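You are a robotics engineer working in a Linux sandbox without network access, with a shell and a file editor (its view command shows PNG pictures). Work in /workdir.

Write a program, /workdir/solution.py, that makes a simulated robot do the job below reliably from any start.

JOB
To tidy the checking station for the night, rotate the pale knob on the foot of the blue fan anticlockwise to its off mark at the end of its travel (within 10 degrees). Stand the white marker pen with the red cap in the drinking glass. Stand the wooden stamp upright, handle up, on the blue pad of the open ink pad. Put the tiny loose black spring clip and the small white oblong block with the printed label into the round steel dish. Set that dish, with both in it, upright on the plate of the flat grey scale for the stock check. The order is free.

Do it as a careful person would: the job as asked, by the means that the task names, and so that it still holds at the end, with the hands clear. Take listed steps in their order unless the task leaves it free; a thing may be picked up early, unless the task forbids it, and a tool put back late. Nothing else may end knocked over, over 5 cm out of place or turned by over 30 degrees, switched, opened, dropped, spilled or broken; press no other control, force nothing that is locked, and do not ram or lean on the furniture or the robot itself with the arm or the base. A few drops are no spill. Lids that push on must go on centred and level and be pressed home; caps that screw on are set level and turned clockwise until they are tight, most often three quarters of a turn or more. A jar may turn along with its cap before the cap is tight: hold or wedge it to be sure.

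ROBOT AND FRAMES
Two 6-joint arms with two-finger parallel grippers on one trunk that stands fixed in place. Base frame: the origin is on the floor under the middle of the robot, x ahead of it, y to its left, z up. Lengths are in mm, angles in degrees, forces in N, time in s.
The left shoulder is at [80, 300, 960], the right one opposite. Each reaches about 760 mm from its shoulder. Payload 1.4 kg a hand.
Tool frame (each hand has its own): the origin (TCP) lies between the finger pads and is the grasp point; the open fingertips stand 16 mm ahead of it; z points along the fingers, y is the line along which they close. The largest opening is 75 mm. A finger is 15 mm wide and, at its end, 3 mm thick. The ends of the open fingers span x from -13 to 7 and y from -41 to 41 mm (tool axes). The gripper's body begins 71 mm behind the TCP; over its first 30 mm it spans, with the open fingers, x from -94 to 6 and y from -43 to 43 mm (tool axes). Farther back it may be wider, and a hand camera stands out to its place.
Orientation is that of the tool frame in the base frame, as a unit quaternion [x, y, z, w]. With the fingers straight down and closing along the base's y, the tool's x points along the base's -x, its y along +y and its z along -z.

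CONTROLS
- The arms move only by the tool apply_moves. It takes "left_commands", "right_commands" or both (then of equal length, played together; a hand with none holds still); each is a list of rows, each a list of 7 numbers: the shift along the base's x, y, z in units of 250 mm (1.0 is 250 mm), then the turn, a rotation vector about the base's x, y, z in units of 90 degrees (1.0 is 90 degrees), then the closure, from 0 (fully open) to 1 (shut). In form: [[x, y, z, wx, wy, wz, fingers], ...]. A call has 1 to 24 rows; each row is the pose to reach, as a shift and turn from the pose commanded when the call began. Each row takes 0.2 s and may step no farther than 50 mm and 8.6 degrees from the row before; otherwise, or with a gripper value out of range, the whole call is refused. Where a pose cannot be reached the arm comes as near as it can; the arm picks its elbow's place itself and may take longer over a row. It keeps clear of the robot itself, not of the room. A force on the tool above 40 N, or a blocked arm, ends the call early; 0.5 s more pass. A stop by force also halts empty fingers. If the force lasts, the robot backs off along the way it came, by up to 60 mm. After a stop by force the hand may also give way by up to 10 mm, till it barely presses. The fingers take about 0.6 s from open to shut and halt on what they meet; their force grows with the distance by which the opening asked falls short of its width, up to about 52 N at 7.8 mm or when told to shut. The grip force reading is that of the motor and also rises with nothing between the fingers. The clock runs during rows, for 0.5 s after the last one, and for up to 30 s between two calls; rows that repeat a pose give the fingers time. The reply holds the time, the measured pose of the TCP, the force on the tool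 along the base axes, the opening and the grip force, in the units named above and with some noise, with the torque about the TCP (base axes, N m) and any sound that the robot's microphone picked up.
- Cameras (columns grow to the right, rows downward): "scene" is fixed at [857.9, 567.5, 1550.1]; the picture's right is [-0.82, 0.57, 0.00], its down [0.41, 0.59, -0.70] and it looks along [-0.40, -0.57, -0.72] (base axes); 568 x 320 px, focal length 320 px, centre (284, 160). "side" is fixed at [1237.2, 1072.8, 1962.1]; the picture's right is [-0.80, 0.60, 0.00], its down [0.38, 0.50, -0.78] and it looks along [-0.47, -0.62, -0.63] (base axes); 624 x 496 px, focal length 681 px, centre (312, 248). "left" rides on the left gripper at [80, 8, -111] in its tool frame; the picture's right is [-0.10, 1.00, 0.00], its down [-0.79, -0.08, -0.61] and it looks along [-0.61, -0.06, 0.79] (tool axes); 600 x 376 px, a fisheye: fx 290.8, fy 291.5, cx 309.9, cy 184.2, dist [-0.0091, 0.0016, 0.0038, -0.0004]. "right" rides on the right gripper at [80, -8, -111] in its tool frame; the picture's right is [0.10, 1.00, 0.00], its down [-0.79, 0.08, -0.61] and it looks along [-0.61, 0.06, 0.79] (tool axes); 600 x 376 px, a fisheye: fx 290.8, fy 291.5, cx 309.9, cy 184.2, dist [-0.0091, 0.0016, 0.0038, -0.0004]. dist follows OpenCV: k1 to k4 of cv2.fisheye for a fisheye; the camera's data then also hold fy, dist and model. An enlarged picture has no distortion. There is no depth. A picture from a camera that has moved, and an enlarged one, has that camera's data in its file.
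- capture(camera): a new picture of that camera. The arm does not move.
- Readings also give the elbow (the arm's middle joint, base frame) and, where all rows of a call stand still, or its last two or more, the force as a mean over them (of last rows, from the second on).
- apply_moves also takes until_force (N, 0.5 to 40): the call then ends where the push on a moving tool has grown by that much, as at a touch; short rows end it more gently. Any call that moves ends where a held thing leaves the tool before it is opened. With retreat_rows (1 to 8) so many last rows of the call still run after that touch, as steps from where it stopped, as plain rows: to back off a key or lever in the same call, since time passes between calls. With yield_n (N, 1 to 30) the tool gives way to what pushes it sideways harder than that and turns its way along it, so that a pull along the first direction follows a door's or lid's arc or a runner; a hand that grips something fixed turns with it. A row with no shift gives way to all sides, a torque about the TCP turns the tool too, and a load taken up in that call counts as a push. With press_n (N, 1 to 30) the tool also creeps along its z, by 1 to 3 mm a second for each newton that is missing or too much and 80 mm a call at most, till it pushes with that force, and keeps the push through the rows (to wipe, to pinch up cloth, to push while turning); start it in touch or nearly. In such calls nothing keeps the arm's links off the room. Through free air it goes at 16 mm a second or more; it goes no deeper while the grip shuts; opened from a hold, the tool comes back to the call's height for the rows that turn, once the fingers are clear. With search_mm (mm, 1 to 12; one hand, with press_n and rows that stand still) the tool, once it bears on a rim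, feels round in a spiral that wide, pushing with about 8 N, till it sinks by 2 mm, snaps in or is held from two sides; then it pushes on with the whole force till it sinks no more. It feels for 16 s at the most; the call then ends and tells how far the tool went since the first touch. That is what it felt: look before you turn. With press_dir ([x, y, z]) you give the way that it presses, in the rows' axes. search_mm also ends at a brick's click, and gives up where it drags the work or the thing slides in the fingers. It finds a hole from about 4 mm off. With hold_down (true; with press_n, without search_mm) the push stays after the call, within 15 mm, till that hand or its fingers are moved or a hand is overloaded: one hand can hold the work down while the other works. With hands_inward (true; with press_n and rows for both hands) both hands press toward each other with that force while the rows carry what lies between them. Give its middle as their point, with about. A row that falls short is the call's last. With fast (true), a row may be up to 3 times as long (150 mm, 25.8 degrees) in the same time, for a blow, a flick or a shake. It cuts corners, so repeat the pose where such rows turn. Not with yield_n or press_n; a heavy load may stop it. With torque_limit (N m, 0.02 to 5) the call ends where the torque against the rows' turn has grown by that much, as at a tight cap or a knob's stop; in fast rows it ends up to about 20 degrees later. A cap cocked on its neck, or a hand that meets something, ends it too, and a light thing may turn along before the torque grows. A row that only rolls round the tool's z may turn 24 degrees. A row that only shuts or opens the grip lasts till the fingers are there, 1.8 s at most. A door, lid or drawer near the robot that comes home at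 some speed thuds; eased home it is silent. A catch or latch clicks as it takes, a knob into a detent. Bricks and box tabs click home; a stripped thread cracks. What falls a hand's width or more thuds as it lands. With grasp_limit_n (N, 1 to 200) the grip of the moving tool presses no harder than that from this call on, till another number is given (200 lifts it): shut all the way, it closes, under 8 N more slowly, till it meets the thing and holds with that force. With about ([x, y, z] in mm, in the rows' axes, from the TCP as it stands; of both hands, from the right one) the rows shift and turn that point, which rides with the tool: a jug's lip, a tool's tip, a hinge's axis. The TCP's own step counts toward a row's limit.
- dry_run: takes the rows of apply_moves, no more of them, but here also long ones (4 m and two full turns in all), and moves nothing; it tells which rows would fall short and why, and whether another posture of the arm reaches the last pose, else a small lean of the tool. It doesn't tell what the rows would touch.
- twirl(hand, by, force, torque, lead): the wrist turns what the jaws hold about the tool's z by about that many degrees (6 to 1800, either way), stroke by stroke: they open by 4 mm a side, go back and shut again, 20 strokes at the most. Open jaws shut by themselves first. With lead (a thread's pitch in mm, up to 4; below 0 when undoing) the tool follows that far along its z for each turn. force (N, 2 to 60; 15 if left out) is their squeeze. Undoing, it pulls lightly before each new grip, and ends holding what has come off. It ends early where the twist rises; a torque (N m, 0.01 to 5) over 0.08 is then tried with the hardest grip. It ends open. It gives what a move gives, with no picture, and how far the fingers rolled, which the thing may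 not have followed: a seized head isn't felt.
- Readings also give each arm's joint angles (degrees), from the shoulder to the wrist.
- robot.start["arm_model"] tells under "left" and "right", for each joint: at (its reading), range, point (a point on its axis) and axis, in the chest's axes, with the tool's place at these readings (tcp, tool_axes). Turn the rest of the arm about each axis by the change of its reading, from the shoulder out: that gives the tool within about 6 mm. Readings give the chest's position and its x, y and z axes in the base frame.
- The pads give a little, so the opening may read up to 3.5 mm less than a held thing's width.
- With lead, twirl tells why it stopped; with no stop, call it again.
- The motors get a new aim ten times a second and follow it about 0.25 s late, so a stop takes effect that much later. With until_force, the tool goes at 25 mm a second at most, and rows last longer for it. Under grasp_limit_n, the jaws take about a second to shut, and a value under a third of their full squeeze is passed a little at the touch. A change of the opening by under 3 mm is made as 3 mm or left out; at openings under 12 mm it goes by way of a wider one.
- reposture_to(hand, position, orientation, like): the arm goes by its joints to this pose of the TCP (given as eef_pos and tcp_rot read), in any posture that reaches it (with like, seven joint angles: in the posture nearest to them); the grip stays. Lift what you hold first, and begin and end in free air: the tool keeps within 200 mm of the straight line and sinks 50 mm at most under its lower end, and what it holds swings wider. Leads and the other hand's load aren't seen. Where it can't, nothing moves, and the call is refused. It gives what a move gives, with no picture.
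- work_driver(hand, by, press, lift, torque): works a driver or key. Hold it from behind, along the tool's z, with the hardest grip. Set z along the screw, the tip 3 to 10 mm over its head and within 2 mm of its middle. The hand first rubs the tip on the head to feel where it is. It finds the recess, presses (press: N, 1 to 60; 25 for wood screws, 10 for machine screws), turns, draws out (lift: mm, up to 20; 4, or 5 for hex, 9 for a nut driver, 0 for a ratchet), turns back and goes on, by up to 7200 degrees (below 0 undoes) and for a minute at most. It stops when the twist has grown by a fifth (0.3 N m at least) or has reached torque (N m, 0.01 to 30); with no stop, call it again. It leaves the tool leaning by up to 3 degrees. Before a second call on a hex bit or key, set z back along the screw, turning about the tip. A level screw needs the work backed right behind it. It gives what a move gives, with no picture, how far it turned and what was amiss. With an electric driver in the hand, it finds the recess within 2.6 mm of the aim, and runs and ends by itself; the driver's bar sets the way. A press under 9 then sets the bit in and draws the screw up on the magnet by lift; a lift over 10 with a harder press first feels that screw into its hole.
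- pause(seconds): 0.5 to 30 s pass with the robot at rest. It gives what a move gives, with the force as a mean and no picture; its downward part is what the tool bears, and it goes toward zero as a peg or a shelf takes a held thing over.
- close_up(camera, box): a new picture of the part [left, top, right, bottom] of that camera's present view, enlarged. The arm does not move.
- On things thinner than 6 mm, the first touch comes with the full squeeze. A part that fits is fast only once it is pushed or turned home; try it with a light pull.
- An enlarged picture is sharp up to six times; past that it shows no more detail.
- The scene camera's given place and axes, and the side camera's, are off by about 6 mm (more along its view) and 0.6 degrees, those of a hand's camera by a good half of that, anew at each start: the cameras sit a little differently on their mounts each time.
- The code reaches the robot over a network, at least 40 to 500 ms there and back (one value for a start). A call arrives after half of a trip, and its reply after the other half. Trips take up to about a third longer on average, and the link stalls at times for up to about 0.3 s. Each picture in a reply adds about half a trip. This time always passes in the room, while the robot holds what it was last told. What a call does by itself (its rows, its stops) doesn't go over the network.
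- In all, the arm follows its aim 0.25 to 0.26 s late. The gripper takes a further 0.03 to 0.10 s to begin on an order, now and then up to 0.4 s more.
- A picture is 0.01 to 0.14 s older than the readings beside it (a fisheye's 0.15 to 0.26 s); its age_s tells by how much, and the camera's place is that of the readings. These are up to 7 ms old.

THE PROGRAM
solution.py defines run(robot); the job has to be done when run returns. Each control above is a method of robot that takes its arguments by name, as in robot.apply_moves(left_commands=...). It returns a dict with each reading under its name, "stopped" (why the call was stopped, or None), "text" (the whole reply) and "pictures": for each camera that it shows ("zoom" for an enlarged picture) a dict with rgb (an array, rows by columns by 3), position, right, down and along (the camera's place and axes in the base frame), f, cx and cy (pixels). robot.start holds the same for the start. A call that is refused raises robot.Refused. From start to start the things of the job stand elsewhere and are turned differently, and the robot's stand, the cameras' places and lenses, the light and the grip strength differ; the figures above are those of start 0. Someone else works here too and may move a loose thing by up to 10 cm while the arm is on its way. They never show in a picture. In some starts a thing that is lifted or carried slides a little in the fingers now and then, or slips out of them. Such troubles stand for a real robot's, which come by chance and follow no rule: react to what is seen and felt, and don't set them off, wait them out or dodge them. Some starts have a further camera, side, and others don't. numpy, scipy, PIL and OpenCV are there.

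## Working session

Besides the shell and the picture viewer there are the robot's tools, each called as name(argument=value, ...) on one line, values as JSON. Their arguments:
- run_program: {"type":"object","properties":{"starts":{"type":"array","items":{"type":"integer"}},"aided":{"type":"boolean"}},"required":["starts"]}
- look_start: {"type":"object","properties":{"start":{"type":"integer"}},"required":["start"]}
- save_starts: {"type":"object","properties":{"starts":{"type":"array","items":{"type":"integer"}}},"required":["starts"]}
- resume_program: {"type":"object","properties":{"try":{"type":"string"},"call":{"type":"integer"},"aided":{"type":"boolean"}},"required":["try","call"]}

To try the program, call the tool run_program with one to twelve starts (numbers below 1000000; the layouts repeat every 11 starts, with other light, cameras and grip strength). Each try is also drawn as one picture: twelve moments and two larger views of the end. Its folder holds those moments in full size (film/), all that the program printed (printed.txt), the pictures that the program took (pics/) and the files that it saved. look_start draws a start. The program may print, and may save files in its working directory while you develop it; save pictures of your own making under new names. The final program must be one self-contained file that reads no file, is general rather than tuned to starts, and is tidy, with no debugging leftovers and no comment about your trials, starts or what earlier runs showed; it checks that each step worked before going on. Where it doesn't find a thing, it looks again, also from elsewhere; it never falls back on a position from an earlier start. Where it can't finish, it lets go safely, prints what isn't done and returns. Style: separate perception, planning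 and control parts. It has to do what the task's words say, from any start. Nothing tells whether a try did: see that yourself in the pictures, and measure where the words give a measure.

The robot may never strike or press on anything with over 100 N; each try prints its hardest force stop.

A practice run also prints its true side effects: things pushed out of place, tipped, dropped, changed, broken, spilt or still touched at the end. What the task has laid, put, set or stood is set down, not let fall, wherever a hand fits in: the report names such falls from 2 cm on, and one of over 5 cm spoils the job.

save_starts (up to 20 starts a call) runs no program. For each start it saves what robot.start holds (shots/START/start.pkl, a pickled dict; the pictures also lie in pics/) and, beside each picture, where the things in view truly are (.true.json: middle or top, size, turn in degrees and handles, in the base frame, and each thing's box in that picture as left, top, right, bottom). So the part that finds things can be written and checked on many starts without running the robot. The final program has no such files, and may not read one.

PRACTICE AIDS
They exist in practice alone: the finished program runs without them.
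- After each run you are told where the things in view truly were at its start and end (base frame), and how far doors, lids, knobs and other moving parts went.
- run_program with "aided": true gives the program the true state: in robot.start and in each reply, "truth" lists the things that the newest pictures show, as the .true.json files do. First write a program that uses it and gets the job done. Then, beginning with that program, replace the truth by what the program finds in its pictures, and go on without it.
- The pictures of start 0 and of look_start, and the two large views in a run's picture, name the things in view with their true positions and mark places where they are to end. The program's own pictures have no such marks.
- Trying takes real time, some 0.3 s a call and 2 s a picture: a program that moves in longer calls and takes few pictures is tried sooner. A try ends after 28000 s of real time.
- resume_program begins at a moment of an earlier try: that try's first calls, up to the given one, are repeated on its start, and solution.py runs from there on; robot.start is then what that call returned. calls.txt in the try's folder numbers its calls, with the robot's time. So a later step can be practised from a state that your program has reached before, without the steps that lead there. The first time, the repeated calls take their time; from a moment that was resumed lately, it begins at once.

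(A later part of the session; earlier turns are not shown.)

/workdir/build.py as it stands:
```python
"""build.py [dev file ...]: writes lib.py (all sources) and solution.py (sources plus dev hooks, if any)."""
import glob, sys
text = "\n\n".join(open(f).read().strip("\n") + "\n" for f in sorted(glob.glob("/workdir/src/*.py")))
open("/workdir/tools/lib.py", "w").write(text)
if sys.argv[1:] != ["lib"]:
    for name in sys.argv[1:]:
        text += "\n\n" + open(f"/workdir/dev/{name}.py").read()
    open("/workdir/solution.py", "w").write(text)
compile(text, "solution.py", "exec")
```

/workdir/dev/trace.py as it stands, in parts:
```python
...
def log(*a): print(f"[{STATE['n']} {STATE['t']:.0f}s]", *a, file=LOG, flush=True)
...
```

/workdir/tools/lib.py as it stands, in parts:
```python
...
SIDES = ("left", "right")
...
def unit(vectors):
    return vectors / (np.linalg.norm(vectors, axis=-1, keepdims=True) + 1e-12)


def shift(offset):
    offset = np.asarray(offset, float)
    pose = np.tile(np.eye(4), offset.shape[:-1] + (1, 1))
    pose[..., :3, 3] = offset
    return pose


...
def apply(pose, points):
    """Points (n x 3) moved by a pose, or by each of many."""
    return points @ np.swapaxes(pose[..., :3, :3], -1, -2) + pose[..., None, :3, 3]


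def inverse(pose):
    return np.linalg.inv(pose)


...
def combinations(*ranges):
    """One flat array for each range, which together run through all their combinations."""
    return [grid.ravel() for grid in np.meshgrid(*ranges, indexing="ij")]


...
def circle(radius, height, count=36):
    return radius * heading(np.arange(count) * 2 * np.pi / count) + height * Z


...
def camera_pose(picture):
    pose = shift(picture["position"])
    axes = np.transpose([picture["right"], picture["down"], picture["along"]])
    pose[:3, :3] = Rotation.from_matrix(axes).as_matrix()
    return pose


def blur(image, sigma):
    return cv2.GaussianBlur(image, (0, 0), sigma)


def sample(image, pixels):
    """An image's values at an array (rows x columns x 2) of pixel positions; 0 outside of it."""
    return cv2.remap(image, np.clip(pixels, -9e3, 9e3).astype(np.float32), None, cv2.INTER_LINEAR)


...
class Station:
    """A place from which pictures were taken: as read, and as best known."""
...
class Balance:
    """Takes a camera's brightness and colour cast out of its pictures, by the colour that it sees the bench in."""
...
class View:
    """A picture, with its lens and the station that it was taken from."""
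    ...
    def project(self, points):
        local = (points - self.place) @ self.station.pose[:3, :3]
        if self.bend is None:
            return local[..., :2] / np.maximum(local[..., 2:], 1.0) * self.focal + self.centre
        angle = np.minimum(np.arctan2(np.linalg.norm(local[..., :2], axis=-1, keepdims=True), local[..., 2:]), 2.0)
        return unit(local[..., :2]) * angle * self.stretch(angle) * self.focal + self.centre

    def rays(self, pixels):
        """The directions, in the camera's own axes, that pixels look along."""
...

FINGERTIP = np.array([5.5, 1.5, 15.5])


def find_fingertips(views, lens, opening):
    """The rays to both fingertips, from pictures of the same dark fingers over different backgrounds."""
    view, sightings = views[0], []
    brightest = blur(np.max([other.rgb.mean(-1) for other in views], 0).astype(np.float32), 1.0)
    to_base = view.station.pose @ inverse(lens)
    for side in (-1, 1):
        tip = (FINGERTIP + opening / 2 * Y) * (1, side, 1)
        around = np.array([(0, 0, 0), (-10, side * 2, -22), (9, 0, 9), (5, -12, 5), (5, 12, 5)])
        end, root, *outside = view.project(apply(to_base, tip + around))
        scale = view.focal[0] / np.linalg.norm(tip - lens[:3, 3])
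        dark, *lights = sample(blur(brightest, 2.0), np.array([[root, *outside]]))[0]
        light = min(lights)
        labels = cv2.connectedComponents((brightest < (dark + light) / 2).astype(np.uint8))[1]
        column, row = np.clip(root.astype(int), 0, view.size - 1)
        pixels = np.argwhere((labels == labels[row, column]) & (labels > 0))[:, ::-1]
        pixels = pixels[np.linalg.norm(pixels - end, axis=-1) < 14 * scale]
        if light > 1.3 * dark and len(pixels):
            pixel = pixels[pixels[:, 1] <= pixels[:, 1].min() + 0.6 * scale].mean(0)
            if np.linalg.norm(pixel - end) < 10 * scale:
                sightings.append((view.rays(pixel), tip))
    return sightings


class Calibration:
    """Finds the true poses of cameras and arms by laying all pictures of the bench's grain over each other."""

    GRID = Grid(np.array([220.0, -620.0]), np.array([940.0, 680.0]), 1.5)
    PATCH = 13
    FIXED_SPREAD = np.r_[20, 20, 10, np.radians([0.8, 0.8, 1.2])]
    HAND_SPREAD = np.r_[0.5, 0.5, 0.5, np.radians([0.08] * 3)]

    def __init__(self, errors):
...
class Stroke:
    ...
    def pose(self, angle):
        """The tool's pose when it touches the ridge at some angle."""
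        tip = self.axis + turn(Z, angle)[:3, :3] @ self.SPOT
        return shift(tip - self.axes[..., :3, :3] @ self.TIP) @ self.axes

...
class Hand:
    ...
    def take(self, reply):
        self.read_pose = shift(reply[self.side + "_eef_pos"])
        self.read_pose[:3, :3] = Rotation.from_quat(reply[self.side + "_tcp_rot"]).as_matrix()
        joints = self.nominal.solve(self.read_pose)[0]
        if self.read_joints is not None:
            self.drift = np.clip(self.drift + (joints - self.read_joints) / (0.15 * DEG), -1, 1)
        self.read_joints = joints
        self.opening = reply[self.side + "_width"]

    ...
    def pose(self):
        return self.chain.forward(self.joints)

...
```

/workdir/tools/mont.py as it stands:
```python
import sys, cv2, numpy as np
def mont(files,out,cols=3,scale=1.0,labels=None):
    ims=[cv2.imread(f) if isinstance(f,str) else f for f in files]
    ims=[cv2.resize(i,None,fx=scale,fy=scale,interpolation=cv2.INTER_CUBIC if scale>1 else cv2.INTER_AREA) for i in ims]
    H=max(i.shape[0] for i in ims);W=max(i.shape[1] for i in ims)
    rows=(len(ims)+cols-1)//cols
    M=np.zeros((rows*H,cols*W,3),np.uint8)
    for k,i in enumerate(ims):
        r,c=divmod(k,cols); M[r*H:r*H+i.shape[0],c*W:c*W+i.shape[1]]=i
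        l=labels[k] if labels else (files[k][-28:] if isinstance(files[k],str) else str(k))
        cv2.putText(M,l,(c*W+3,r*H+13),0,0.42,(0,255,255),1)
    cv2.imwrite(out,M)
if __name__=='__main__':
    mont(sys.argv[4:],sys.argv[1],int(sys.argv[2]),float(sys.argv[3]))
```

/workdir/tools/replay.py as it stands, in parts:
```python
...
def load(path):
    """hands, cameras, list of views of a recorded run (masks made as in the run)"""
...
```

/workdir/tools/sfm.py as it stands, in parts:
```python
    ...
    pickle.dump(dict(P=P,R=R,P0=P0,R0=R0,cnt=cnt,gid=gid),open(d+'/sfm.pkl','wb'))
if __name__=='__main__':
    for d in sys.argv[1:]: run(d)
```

```bash
cd /workdir && cat tools/replay.py && cat /tmp/r1.py && ls runs/016_start110 | head -30 && ls runs/016_start110/pics | head -30
```

```text
import sys,pickle,time; sys.path.insert(0,'/workdir/tools')
from lib import *
from mont import mont
np.set_printoptions(precision=2,suppress=True,linewidth=170)
def load(path):
    """hands, cameras, list of views of a recorded run (masks made as in the run)"""
    start,calls=pickle.load(open(path+'/log.pkl','rb'))
    class R: pass
    r=R(); r.start=start
    hands={s:Hand(r,s) for s in SIDES}; cams=Cameras(r,hands); views=[]; last={}
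    for name,k,rep in calls:
        if name in('apply_moves','pause'):
            for s in SIDES:
                if s+'_commands' in k: hands[s].take(rep)
        elif name=='capture':
            r.capture=lambda camera: rep
            c=k['camera']
            if c=='scene': v=cams.overview=cams.view(rep['pictures']['scene'],cams.overview.station)
            else: v=cams.from_hand(hands[c])
            last[c]=v; v.kind='full'; views.append(v)
        elif name=='close_up':
            c=k['camera']; v=cams.view(rep['pictures']['zoom'],last.get(c,cams.overview).station); v.kind='zoom'; views.append(v)
    return start,hands,cams,views
def truth_of(start):
    return {t['name']+(' top' if 'top' in t else ''):t for t in start['truth']}
def bgr(v): return np.ascontiguousarray(v.rgb[...,::-1])
def landmark_errors(views,T):
    """offset of a few coloured landmarks from the truth, median over views"""
    out={}
    marks={'pad':(T['ink pad top']['top'],75,lambda r,g,b:b>1.45*r),
           'block':(np.add(T['LED driver']['centre'],[0,0,4]),60,lambda r,g,b:(b>105)&(b>.75*r)),
           'tare':(T['check scale tare button']['centre'],28,lambda r,g,b:g<75)}
    if 'count key' in T: marks['key']=(np.add(T['count key']['centre'],[0,0,1]),32,lambda r,g,b:b>125)
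    for n,(c,h,f) in marks.items():
        c=np.array(c,float); g=np.arange(-h,h+.1,.5); P=c+g[:,None,None]*X+g[None,:,None]*Y; res=[]
        for v in views:
            px=v.project(P)
            if sample(v.clear,px).min()<.9 or unit(v.place-c)[2]<.55: continue
            m=f(*cv2.split(sample(v.rgb,px).astype(float))).astype(np.uint8)
            m=cv2.morphologyEx(m,cv2.MORPH_CLOSE,square(9))
            k,lab,st,cen=cv2.connectedComponentsWithStats(m)
            if k<2: continue
            i=1+st[1:,4].argmax(); (u,w),_,_=cv2.minAreaRect(np.argwhere(lab==i).astype(np.float32)); res.append((u*.5-h,w*.5-h))
        if res: out[n]=(len(res),np.median(res,0).round(1))
    return out

def calibrated(path):
    """survey views of a recorded run, calibrated; cached"""
    import os
    if os.path.exists(path+'/cal.pkl'):
        out=pickle.load(open(path+'/cal.pkl','rb'))
        for b in {v.balance for v in out[2]}: b.learn([v for v in out[2] if v.balance is b])
        return out
    start,hands,cams,views=load(path)
    for s,h in hands.items(): h.errors.sightings=find_fingertips([v for v in views if v.station.side==s and v.kind=='full'],h.lens,75)
    use=[v for v in views if v.station.side or v.kind=='zoom']
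    C=Calibration({s:h.errors for s,h in hands.items()}); C.add(use,[40,12,4])
    for s,b in cams.balances.items(): b.learn([v for v in use if v.station.side==s])
    out=(start,{s:h.errors for s,h in hands.items()},use,[C.support(s) for s in C.stations])
    pickle.dump(out,open(path+'/cal.pkl','wb')); return out
def crop(v,c,half,px=400):
    c=np.array(c,float); ray=unit(c-v.place); r=unit(np.cross(ray,Z)); d=np.cross(ray,r)
    g=np.linspace(-half,half,px); P=c+g[None,:,None]*r+g[:,None,None]*d
    im=cv2.remap(bgr(v),v.project(P).astype(np.float32),None,cv2.INTER_CUBIC)
    def pr(Q):
        q=Q-v.place; q=q*(np.linalg.norm(c-v.place)/(q@ray))[...,None]+v.place-c
        return np.stack([q@r,q@d],-1)/half*(px-1)/2+(px-1)/2
    return im,pr
def dots(im,pr,P,col=(0,255,0),r=12):
    for p in pr(np.array(P,float).reshape(-1,3)): cv2.circle(im,tuple(np.round(np.clip(p,-999,9999)*16).astype(int)),r,col,-1,cv2.LINE_AA,4)
def overlay(t,v,px=400,others=(),zoom=1.15,hidden=False):
    im,pr=crop(v,t.middle,t.kind.radius*zoom+5,px)
    P,N,off,ev,share,pixel=sightlines(t,v,others,2.0)
    if hidden:
        for p in t.kind.parts:
            if not p.colour: dots(im,pr,apply(t.pose,p.vertices),(255,200,0),9)
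    if len(P):
        good=ev[:,np.abs(off)<1.2+pixel/2].max(1)>.5
        dots(im,pr,P[good]); dots(im,pr,P[~good],(0,0,255))
    return im

def ortho(views,pose,z,half,px=400,n=3):
    """best views laid flat in a thing's frame (x down, y right), with a 10 mm dot grid"""
    g=np.linspace(-half,half,px); P=apply(pose,(g[:,None,None]*X+g[None,:,None]*Y+z*Z).reshape(-1,3)).reshape(px,px,3)
    c=P[px//2,px//2]; vs=sorted(views,key=lambda v:-sample(v.clear,v.project(P[::20,::20])).mean()**3*v.focal[0]/np.linalg.norm(c-v.place))[:n]
    im=np.mean([cv2.remap(bgr(v),v.project(P).astype(np.float32),None,cv2.INTER_CUBIC) for v in vs],0).astype(np.uint8)
    for a in range(-int(half//10)*10,int(half),10):
        for b in range(-int(half//10)*10,int(half),10):
            cv2.circle(im,(int((b+half)/2/half*(px-1)*16),int((a+half)/2/half*(px-1)*16)),10,(0,0,255) if a%50==0 or b%50==0 else (0,255,255),-1,cv2.LINE_AA,4)
    return im
NAMES={'scale':'check scale','dish':'steel parts dish','ink pad':'ink pad top','glass':'tumbler','block':'LED driver','pen':'marker pen','stamp':'rubber stamp','clip':'spare clip','fan':'desk fan speed dial'}
def compare(found,T):
    """misses against the truth after the best common shift and turn"""
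    A,B,N=[],[],[]
    for t in found:
        if t.kind.name in NAMES:
            e=T[NAMES[t.kind.name]]; B.append(e.get('centre',e.get('top'))[:2]); N.append(t)
            A.append((t.pose@KNOB_SEAT)[:2,3] if t.kind is FAN else t.place[:2])
    A,B=np.array(A),np.array(B); M=cv2.estimateAffinePartial2D(A,B,ransacReprojThreshold=4)[0]
    ang=np.arctan2(M[1,0],M[0,0]); R=turn(Z,ang)[:2,:2]; d=A@R.T-B; d-=np.median(d,0); out=[]
    for t,m in zip(N,d):
        e=T[NAMES[t.kind.name]]; y=np.degrees(yaw_of(t.pose)+ang)
        if t.kind is PAD: u=np.subtract(T['ink pad']['centre'],e['top']); y=wrap(y-np.degrees(np.arctan2(u[1],u[0])),360)
        elif t.kind is FAN: y-=125
        elif t.kind in (PEN,BLOCK,STAMP): y=wrap(y-e['yaw'],180)
        out.append(f"{t.kind.name} {m[0]:.1f},{m[1]:.1f}"+(f" {y:.0f}d" if t.kind.period else '')+f" q{t.quality:.2f}")
    return '; '.join(out)
KIND={k.name:k for k in (FAN,SCALE,DISH,PAD,COUNTER,GLASS,BLOCK,PEN,STAMP,CLIP)}
def world(n):
    """hands, things and clutter of a recorded survey"""
    import os
    if not os.path.exists(f'/tmp/world{n}.pkl'):
        start,errors,use,sup=calibrated(f'runs/007_start{n}')
        found=[Thing(KIND[k],p) for k,p in pickle.load(open(f'/tmp/found{n}.pkl','rb')) if k!='clip']
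        found.append(Plans(use,(300,-540),(820,560)).find(CLIP,found))
        pickle.dump((start,{s:e.values for s,e in errors.items()},[(t.kind.name,t.pose) for t in found],Clutter(use,found)),open(f'/tmp/world{n}.pkl','wb'))
    start,vals,found,cl=pickle.load(open(f'/tmp/world{n}.pkl','rb'))
    class R: pass
    r=R(); r.start=start; hands={s:Hand(r,s) for s in SIDES}
    for s in SIDES: hands[s].errors.change(vals[s]-hands[s].errors.values)
    return hands,{KIND[k]:Thing(KIND[k],p) for k,p in found},cl
def describe(hand,pose):
    j,room=hand.solve(pose); z=pose[:3,2]
    return f"p{np.degrees(np.arccos(-z[2])):.0f} j5 {np.degrees(j[4])-90:.0f} j6 {np.degrees(j[5]):.0f} r{np.degrees(room):.0f}"
KIND['knob']=KNOB
def load_fit(path):
    d=pickle.load(open(path,'rb')); views=[]
    for e in d['views']:
        v=View.__new__(View); v.rgb=cv2.imdecode(e['png'],1); v.size=np.array(v.rgb.shape[1::-1]); v.clear=np.unpackbits(e['clear'])[:v.rgb[...,0].size].reshape(v.rgb.shape[:2]).astype(np.float32)
        v.focal,v.centre,v.bend=e['focal'],e['centre'],e['bend']; v.station=Station(e['pose'],e['pose']); v.balance=Balance(); v.balance.offset=e['offset']; views.append(v)
    k=KIND[d['kind']]
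    return Thing(k,d['pose']),Thing(k,d['before']),views,[Thing(KIND[n],p) for n,p in d['others']],d['truth']
def run_world(path):
    start,vals,found,away=pickle.load(open(path,'rb'))
    class R: pass
    r=R(); r.start=start; hands={s:Hand(r,s) for s in SIDES}
    for s in SIDES: hands[s].errors.change(vals[s]-hands[s].errors.values)
    cl=Clutter.__new__(Clutter); cl.grid=Grid(np.array([200.0, -700.0]), np.array([920.0, 760.0]), 4.0); cl.away=away
    return hands,{KIND[k]:Thing(KIND[k],p) for k,p in found},cl
def why(hand,poses,opening,T,cl,load=None,floor=None):
    """gaps to each thing along poses"""
    j,room=hand.solve(poses); out=[f"room {np.degrees(room.min()):.0f}"]
    class No:
        def distance(self,p): return np.full(p.shape[:-1],200.)
    for name,ob in [(t.kind.name,Obstacles([t],No())) for t in T.values() if not load or t.kind is not load.kind]+[('clutter',Obstacles([],cl)),('bench',Obstacles([],No()))]:
        b,f=ob.gaps(hand,j,opening,load,floor)
        if b.min()<25 or f.min()<10: out.append(f"{name} {b.min():.0f}/{f.min():.1f}")
    return '; '.join(out)

def replay_run(path, upto=10**9):
    """yields (call number, hands, cameras, view) for each picture of a traced run; the last capture at a pose only"""
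    import glob, json, os
    w=sorted(glob.glob(path+'/world_*.pkl'))
    start=pickle.load(open(path+'/start.pkl','rb')) if os.path.exists(path+'/start.pkl') else pickle.load(open(w[0],'rb'))[0]
    def pic(f):
        d=json.load(open(f)); d['rgb']=cv2.imread(f[:-4]+'png')[...,::-1]; return d
    for c in start['pictures']: start['pictures'][c]=pic(f'{path}/pics/000_{c}.json')
    class R: pass
    r=R(); r.start=start; hands={s:Hand(r,s) for s in SIDES}; cams=Cameras(r,hands)
    files=[f for f in sorted(glob.glob(path+'/pics/*.json'),key=lambda f:int(os.path.basename(f).split('_')[0])) if '/000_' not in f]
    calls=[l.split()[-1] for l in open(path+'/calls.txt') if l.split()[-1] in ('apply_moves','pause','capture','close_up','reposture_to')]
    sends={d['n']:d for d in pickle.load(open(path+'/sends.pkl','rb'))}; last=None
    for n,name in enumerate(calls,1):
        if n>upto: break
        if n in sends:
            d=sends[n]; h=hands[d['side']]; h.drift=np.clip(h.drift+(d['after']-h.read_joints)/(0.15*DEG),-1,1); h.read_joints=d['after']; h.read_pose=h.nominal.forward(d['after'])
        if name=='capture':
            f=files.pop(0); s=f[:-5].split('_')[-1]
            if calls[n:n+2]==['pause','capture']: continue
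            h=hands[s]; p=pic(f); st=Station(camera_pose(p),None,s,h.read_joints,h.drift); st.pose=h.errors.camera(st)[0]; last=st
            yield n,hands,cams,cams.view(p,st)
        elif name=='close_up':
            p=pic(files.pop(0)); st=cams.overview.station if p['position'][2]>1400 else last
            v=cams.view(p,st); v.zoom=True; yield n,hands,cams,v
def support(C,station):
    count=0
    for views,rays in C.ties.items():
        if station in (views[0].station,views[1].station):
            here,there=(C.bench_spots(v.station,r)[0] for v,r in zip(views,rays)); count+=np.sum(np.linalg.norm(here-there,axis=-1)<1.0)
    return count
def replay_survey(gen):
    views=[]
    for n,hands,cams,v in gen:
        views.append(v)
        if len(views)==18: break
    for s,h in hands.items(): h.errors.sightings=find_fingertips([v for v in views if v.station.side==s],h.lens,75)
    C=Calibration({s:h.errors for s,h in hands.items()}); C.add(views,(40,12,4))
    for s,b in cams.balances.items(): b.learn([v for v in views if v.station.side==s])
    return hands,cams,C,views
import sys; sys.path.insert(0,'/workdir/tools')
from replay import *
gen=replay_run(sys.argv[1],int(sys.argv[2])); hands,cams,C,views=replay_survey(gen)
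print([support(C,s) for s in C.stations],[len(h.errors.sightings) for h in hands.values()])
e=hands['right'].errors; print(np.degrees(e.values[:18]).reshape(3,6),e.values[18:21],np.degrees(e.values[21:24]))
ims=[]
for n,_,_,v in gen:
    if not hasattr(v,'zoom'):
        b=v.station.pose.copy(); t0=time.time(); C.add([v],eval(sys.argv[3])); print(n,v.station.side,(v.station.pose-b)[:3,3],np.degrees(rotation_between(b,v.station.pose)),support(C,v.station),'seen',C.grains[v][1].sum(),f"{time.time()-t0:.1f}s")
        ims.append(bgr(v))
cv2.imwrite('/tmp/m.png',np.hstack(ims[:2]))
print(np.degrees(e.values[:18]).reshape(3,6),e.values[18:21],np.degrees(e.values[21:24]))
calls.txt
film
film.png
fit_136_match_dish.pkl
fit_136_match_dish_0.jpg
fit_144_match_clip.pkl
fit_144_match_clip_0.jpg
fit_147_aim_clip.pkl
fit_147_aim_clip_0.jpg
fit_159_aim_clip.pkl
fit_159_aim_clip_0.jpg
fit_171_match_dish.pkl
fit_171_match_dish_0.jpg
fit_171_match_dish_1.jpg
fit_185_match_clip.pkl
fit_185_match_clip_0.jpg
fit_188_match_scale.pkl
fit_188_match_scale_0.jpg
fit_191_match_dish.pkl
fit_191_match_dish_0.jpg
fit_194_aim_dish.pkl
fit_194_aim_dish_0.jpg
fit_201_aim_dish.pkl
fit_201_aim_dish_0.jpg
fit_211_load_dish.pkl
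fit_211_load_dish_0.jpg
fit_211_load_dish_1.jpg
fit_216_load_dish.pkl
fit_216_load_dish_0.jpg
fit_216_load_dish_1.jpg
000_left.json
000_left.png
000_right.json
000_right.png
000_scene.json
000_scene.png
000_side.json
000_side.png
005_left.json
005_left.png
008_left.json
008_left.png
010_left.json
010_left.png
012_left.json
012_left.png
016_left.json
016_left.png
018_left.json
018_left.png
020_left.json
020_left.png
024_left.json
024_left.png
026_left.json
026_left.png
029_left.json
029_left.png
031_left.json
031_left.png
```

```bash
cd /workdir && ls runs | tr '\n' ' ' && cat > /tmp/ft.py <<'EOF'
import sys,glob,json,os; sys.path.insert(0,'/workdir/tools')
from replay import *
def tour_views(path,side):
    fs=sorted(glob.glob(f'{path}/pics/*_{side}.json'),key=lambda f:int(os.path.basename(f).split('_')[0]))[1:]
    out=[];last=None
    for f in fs:
        d=json.load(open(f))
        if d.get('model')!='fisheye': continue
        d['rgb']=cv2.imread(f[:-4]+'png')[...,::-1]; p=camera_pose(d)
        v=View(d,Station(p,p,side),Balance())
        if out and np.linalg.norm(out[-1].place-v.place)<10: out[-1]=v
        elif len(out)<5: out.append(v)
        else: break
    return out
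start=pickle.load(open(sorted(glob.glob('runs/016_start101/world_*.pkl'))[0],'rb'))[0]
def lens(side):
    rp=shift(start[side+'_eef_pos']); rp[:3,:3]=Rotation.from_quat(start[side+'_tcp_rot']).as_matrix()
    return inverse(rp)@camera_pose(start['pictures'][side])
if __name__=='__main__':
  tiles=[]
  for path in sys.argv[1:]:
    row=[]
    for side in SIDES:
        vs=tour_views(path,side); L=lens(side); s=find_fingertips(vs,L,75); v=vs[0]
        B=np.max([o.rgb.mean(-1) for o in vs],0).astype(np.uint8); txt=[]
        for sg in (-1,1):
            tip=(FINGERTIP+37.5*Y)*(1,sg,1); e=v.project(apply(v.station.pose@inverse(L),tip[None]))[0]
            x0,y0=(e-(30,25)).astype(int); im=cv2.cvtColor(cv2.resize(B[y0:y0+60,x0:x0+60],None,fx=3,fy=3,interpolation=cv2.INTER_CUBIC),cv2.COLOR_GRAY2BGR); im=cv2.convertScaleAbs(im,alpha=1.5)
            cv2.circle(im,tuple(((e-(x0,y0)+.5)*3).astype(int)),2,(255,255,0),-1)
            for ray,t in s:
                if np.sign(t[1])==sg:
                    p=v.project((v.place+100*v.station.pose[:3,:3]@ray)[None])[0]; cv2.circle(im,tuple(((p-(x0,y0)+.5)*3).astype(int)),2,(0,0,255),-1); txt.append(p-e)
            cv2.putText(im,path[-3:]+side[0],(2,175),0,.5,(0,255,255),1); row.append(im)
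        print(path[-12:],side,*txt)
    tiles.append(np.hstack(row))
  if len(tiles)%2: tiles.append(0*tiles[0])
  cv2.imwrite('/tmp/m.png',np.vstack([np.hstack(tiles[i:i+2]) for i in range(0,len(tiles),2)]))
EOF
OMP_NUM_THREADS=1 python /tmp/ft.py runs/016_start*
```

```text
002_start0 003_start0 004_start0 004_start1 004_start11 005_start0 006_start0 007_start100 007_start101 007_start102 007_start103 007_start104 007_start105 007_start106 007_start107 007_start108 007_start109 007_start110 008_start100 008_start104 008_start105 009_start100 009_start104 009_start105 010_start104 010_start105 010_start111 010_start112 011_start104 011_start105 011_start111 011_start112 012_start100 012_start101 012_start102 012_start103 012_start104 012_start105 013_start103 013_start104 014_start103 015_start103 016_start100 016_start101 016_start105 016_start106 016_start107 016_start108 016_start109 016_start110 016_start100 left [-7.44 -0.17]
016_start100 right [-5.85 -0.28] [-7.98 -1.23]
016_start101 left [-0.09 -4.04] [-4.61 -4.92]
016_start101 right [1.75 1.54] [-0.98  3.67]
016_start105 left [-3.59  2.98] [ 3.93 -2.87]
016_start105 right [-4.25 -1.5 ] [-4.48 -1.25]
016_start106 left [-10.59  -5.06] [ 4.12 -7.06]
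016_start106 right [-1.52 -8.54] [ 2.34 -8.2 ]
016_start107 left [-14.39  -0.74] [2.29 0.88]
016_start107 right [ 2.75 -1.5 ] [11.83 -2.22]
016_start108 left [-1.37 -0.09] [ 4.51 -2.18]
016_start108 right [-10.75  -5.48] [ -8.21 -11.02]
016_start109 left [-10.74   6.07] [-9.71  6.88]
016_start109 right [  0.75 -13.33] [-11.08  -4.03]
016_start110 left [-2.87  1.9 ] [-0.71  0.88]
016_start110 right [7.61 6.63] [-12.48  -4.33]
```

View /tmp/m.png

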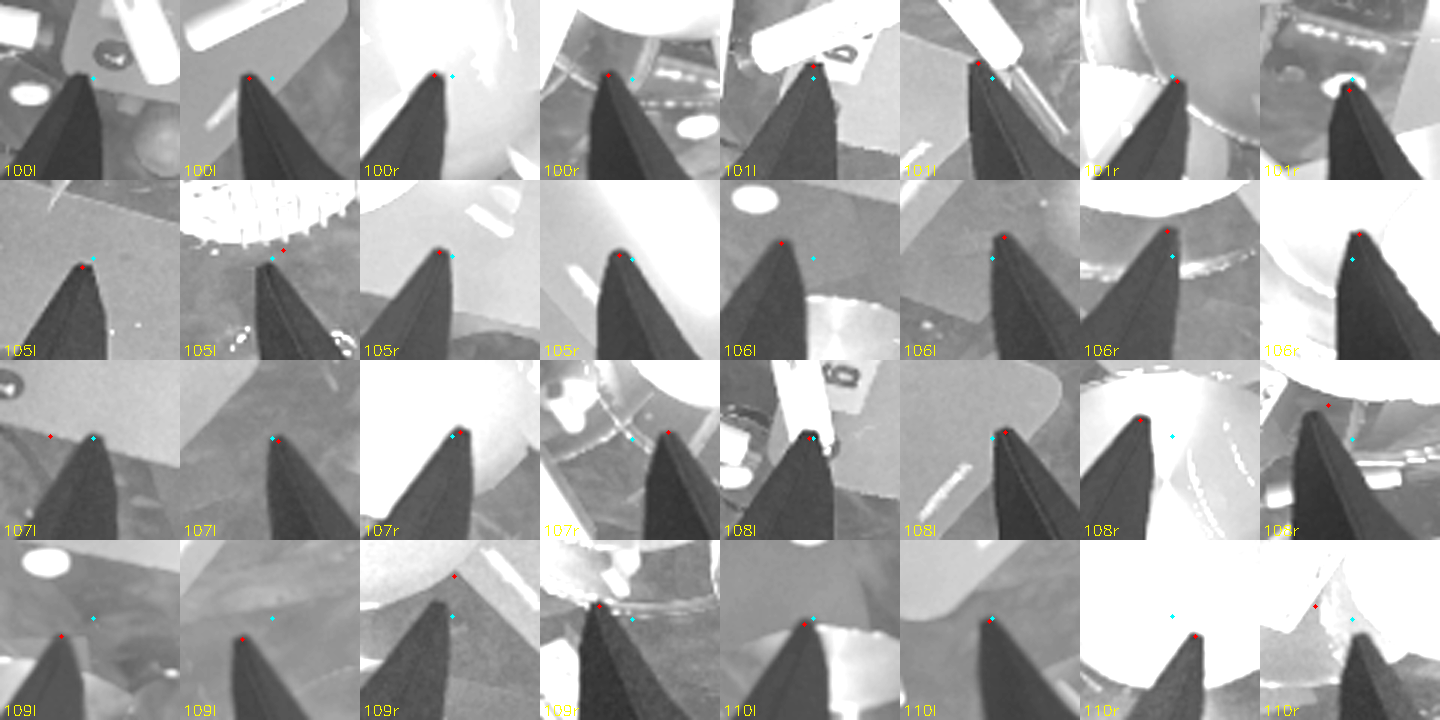

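```bash
cd /workdir && cat > /tmp/ft2.py <<'EOF'
import sys; sys.path.insert(0,'/tmp')
from ft import *
bad={('105','left',1),('107','left',-1),('108','right',1),('109','right',-1),('110','right',1)}
acc={}
for path in sorted(glob.glob('runs/016_start*')):
    for side in SIDES:
        vs=tour_views(path,side); L=lens(side); v=vs[0]; B=np.log(np.max([o.rgb.mean(-1) for o in vs],0)+4).astype(np.float32)
        for ray,t in find_fingertips(vs,L,75):
            sg=int(np.sign(t[1]))
            if (path[-3:],side,sg) in bad: continue
            p=v.project((v.place+100*v.station.pose[:3,:3]@ray)[None])[0]
            g=np.stack(np.meshgrid(np.arange(-30,30,1/6),np.arange(-10,50,1/6)),-1)+p
            im=sample(B,g); d=im[250,180+sg*25]; acc.setdefault((side,sg),[]).append(np.clip((im-d)/0.5,-.2,1)); acc[side,sg,'v']=[v,L]
row=[]
for side in SIDES:
  for sg in (-1,1):
    im=cv2.cvtColor(np.clip(np.mean(acc[side,sg],0)*200+40,0,255).astype(np.uint8),cv2.COLOR_GRAY2BGR); v,L=acc[side,sg,'v']; T=v.station.pose@inverse(L)
    e=v.project(apply(T,((FINGERTIP+37.5*Y)*(1,sg,1))[None]))[0]
    P=np.array(eval(sys.argv[1]),float)
    q=(v.project(apply(T,(P+37.5*Y)*(1,sg,1)))-e+(30,10))*6
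    cv2.polylines(im,[(q*16).astype(np.int32)],False,(0,0,255),1,cv2.LINE_AA,4); row.append(im)
cv2.imwrite('/tmp/m.png',np.hstack(row))
EOF
OMP_NUM_THREADS=1 python /tmp/ft2.py "[(6,7,-10),(6,3,16),(6,0,16),(-4,0,16),(-20,0,0)]"
```

```text
(no output)
```

View /tmp/m.png

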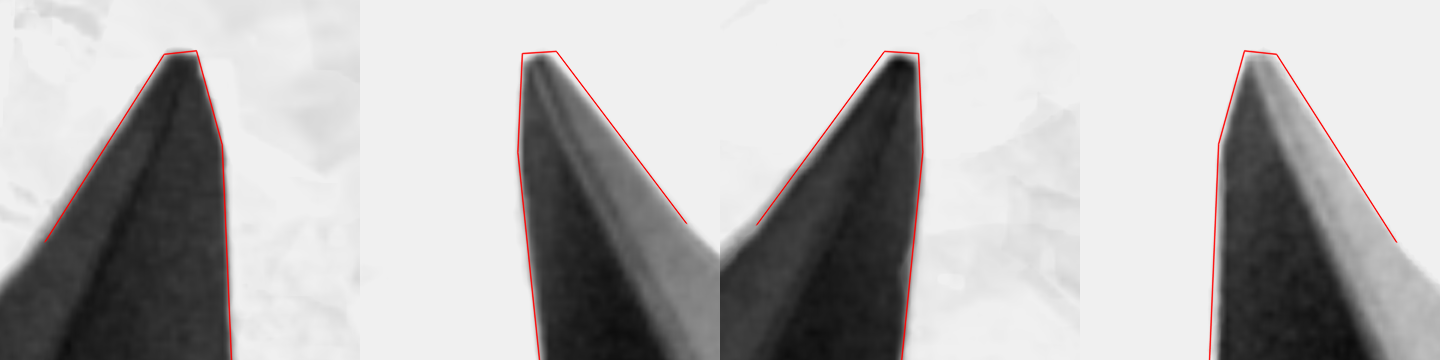

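```bash
cd /workdir && python - <<'EOF'
import re
p='src/b_cameras.py'; s=open(p).read()
a=s.index("FINGERTIP = np.array"); b=s.index("class Calibration:")
old=s[a:b]; open('/tmp/old_ft.py','w').write(old.replace('def find_fingertips','def old_fingertips'))
new='''FINGERTIP = np.array([5.5, 1.5, 15.5])
FINGER_OUTLINE = np.array([(6, 7, -10), (5.6, 2.8, 15.6), (5.6, 0.2, 15.6), (-4, 0.2, 15.6), (-20, 0.2, 0)])


def find_fingertips(views, lens, opening):
    """The rays to both fingertips, from the outline of the same dark fingers over different backgrounds."""
    view, sightings = views[0], []
    brightest = blur(np.max([other.rgb.mean(-1) for other in views], 0).astype(np.float32), 0.8)
    slopes = np.dstack(np.gradient(brightest)[::-1])
    slopes /= np.linalg.norm(slopes, axis=-1, keepdims=True) + 0.1 * blur(brightest, 2.0)[..., None] + 0.1
    offsets = np.transpose(combinations(np.arange(-24, 24, 0.33), np.arange(-20, 20, 0.33)))
    for side in (-1, 1):
        points = (np.vstack([FINGERTIP, FINGER_OUTLINE]) + opening / 2 * Y) * (1, side, 1)
        tip, *corners = view.project(apply(view.station.pose @ inverse(lens), points))
        edges = np.linspace(corners[:-1], corners[1:], 14)[1:-1]
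        outward = side * unit(np.diff(corners, axis=0))[:, ::-1] * (-1, 1)
        across = sample(slopes, offsets[:, None] + edges.reshape(-1, 2)).reshape(-1, *edges.shape) * outward
        scores = across.sum(-1).mean((1, 2))
        if scores.max() > 0.3:
            sightings.append((view.rays(tip + offsets[scores.argmax()]), points[0]))
    return sightings


'''
open(p,'w').write(s[:a]+new+s[b:])
EOF
python build.py lib && cat > /tmp/ft3.py <<'EOF'
import sys; sys.path.insert(0,'/tmp')
from ft import *
import lib, inspect
exec(open('/tmp/old_ft.py').read())
exec(inspect.getsource(lib.find_fingertips).replace('def find_fingertips','def dbg').replace('        if scores.max()','        far=np.linalg.norm(offsets-offsets[scores.argmax()],axis=-1)>6; S.append((scores.max(),scores[far].max()))\n        if scores.max()'))
D=[]
for path in sorted(glob.glob('runs/016_start*')+glob.glob('runs/012_start*')+glob.glob('runs/011_start11*')+glob.glob('runs/007_start*')):
    for side in SIDES:
        vs=tour_views(path,side); L=lens(side); v=vs[0]; S=[]
        px=lambda s:{int(np.sign(t[1])):v.project((v.place+100*v.station.pose[:3,:3]@r)[None])[0] for r,t in s}
        o,n=px(old_fingertips(vs,L,75)),px(dbg(vs,L,75))
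        d=[n[k]-o[k] for k in n if k in o]; D+=[x*(k,1) for k,x in zip([k for k in n if k in o],d) if np.abs(x).max()<3]
        print(path[5:],side[0],np.ravel(S),*d)
print(np.mean(D,0),np.std(D,0))
EOF
OMP_NUM_THREADS=1 python /tmp/ft3.py; OMP_NUM_THREADS=1 python /tmp/ft.py runs/016_start* >/dev/null
```

```text
007_start100 l [0.64 0.34 0.7  0.38] [ 0.56 -1.48] [-0.62 -1.76]
007_start100 r [0.72 0.37 0.62 0.42] [ 1.06 -0.61] [ 0.48 -1.34]
007_start101 l [0.7  0.37 0.69 0.46] [11.01 -0.34] [-0.25 -0.56]
007_start101 r [0.72 0.36 0.74 0.42] [ 0.82 -0.8 ] [-0.42 -2.63]
007_start102 l [0.65 0.29 0.65 0.37] [ 0.39 -0.54] [-0.83 -0.46]
007_start102 r [0.72 0.39 0.67 0.42] [ 0.73 -0.86] [ 0.59 -0.57]
007_start103 l [0.58 0.33 0.63 0.37] [-0.17 -0.45]
007_start103 r [0.72 0.37 0.66 0.36] [ 1.25 -1.44]
007_start104 l [0.62 0.31 0.71 0.4 ] [ 1.19 -1.6 ] [-1.21 -2.14]
007_start104 r [0.75 0.39 0.65 0.39] [ 0.85 -2.06] [-0.47  0.47]
007_start105 l [0.75 0.38 0.65 0.36] [ 0.38 -1.5 ] [-1.01  0.  ]
007_start105 r [0.67 0.35 0.73 0.42] [ 0.71 -1.01] [-0.05 -1.26]
007_start106 l [0.59 0.34 0.65 0.4 ] [ 0.12 -1.41] [-1.06 -1.39]
007_start106 r [0.65 0.35 0.76 0.41] [ 0.49 -1.4 ] [-0.45 -0.86]
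007_start107 l [0.63 0.33 0.65 0.4 ] [ 1.18 -1.22] [-0.55 -1.41]
007_start107 r [0.7  0.31 0.65 0.41] [ 0.97 -1.34] [-0.15 -1.22]
007_start108 l [0.7  0.36 0.68 0.39] [ 0.36 -2.36] [-0.89 -1.41]
007_start108 r [0.76 0.41 0.65 0.4 ] [ 0.94 -1.98] [-0.45  0.42]
007_start109 l [0.62 0.32 0.62 0.4 ] [ 0.27 -0.67] [-0.76  0.37]
007_start109 r [0.62 0.38 0.71 0.41] [-4.95 11.18] [ 0.47 -0.85]
007_start110 l [0.66 0.36 0.64 0.36] [ 0.37 -1.4 ] [-0.52 -0.57]
007_start110 r [0.7  0.38 0.71 0.4 ] [ 0.26 -0.47] [ 0.21 -0.34]Traceback (most recent call last):
  File "/tmp/ft3.py", line 9, in <module>
    vs=tour_views(path,side); L=lens(side); v=vs[0]; S=[]
                                              ~~^^^
IndexError: list index out of range
```

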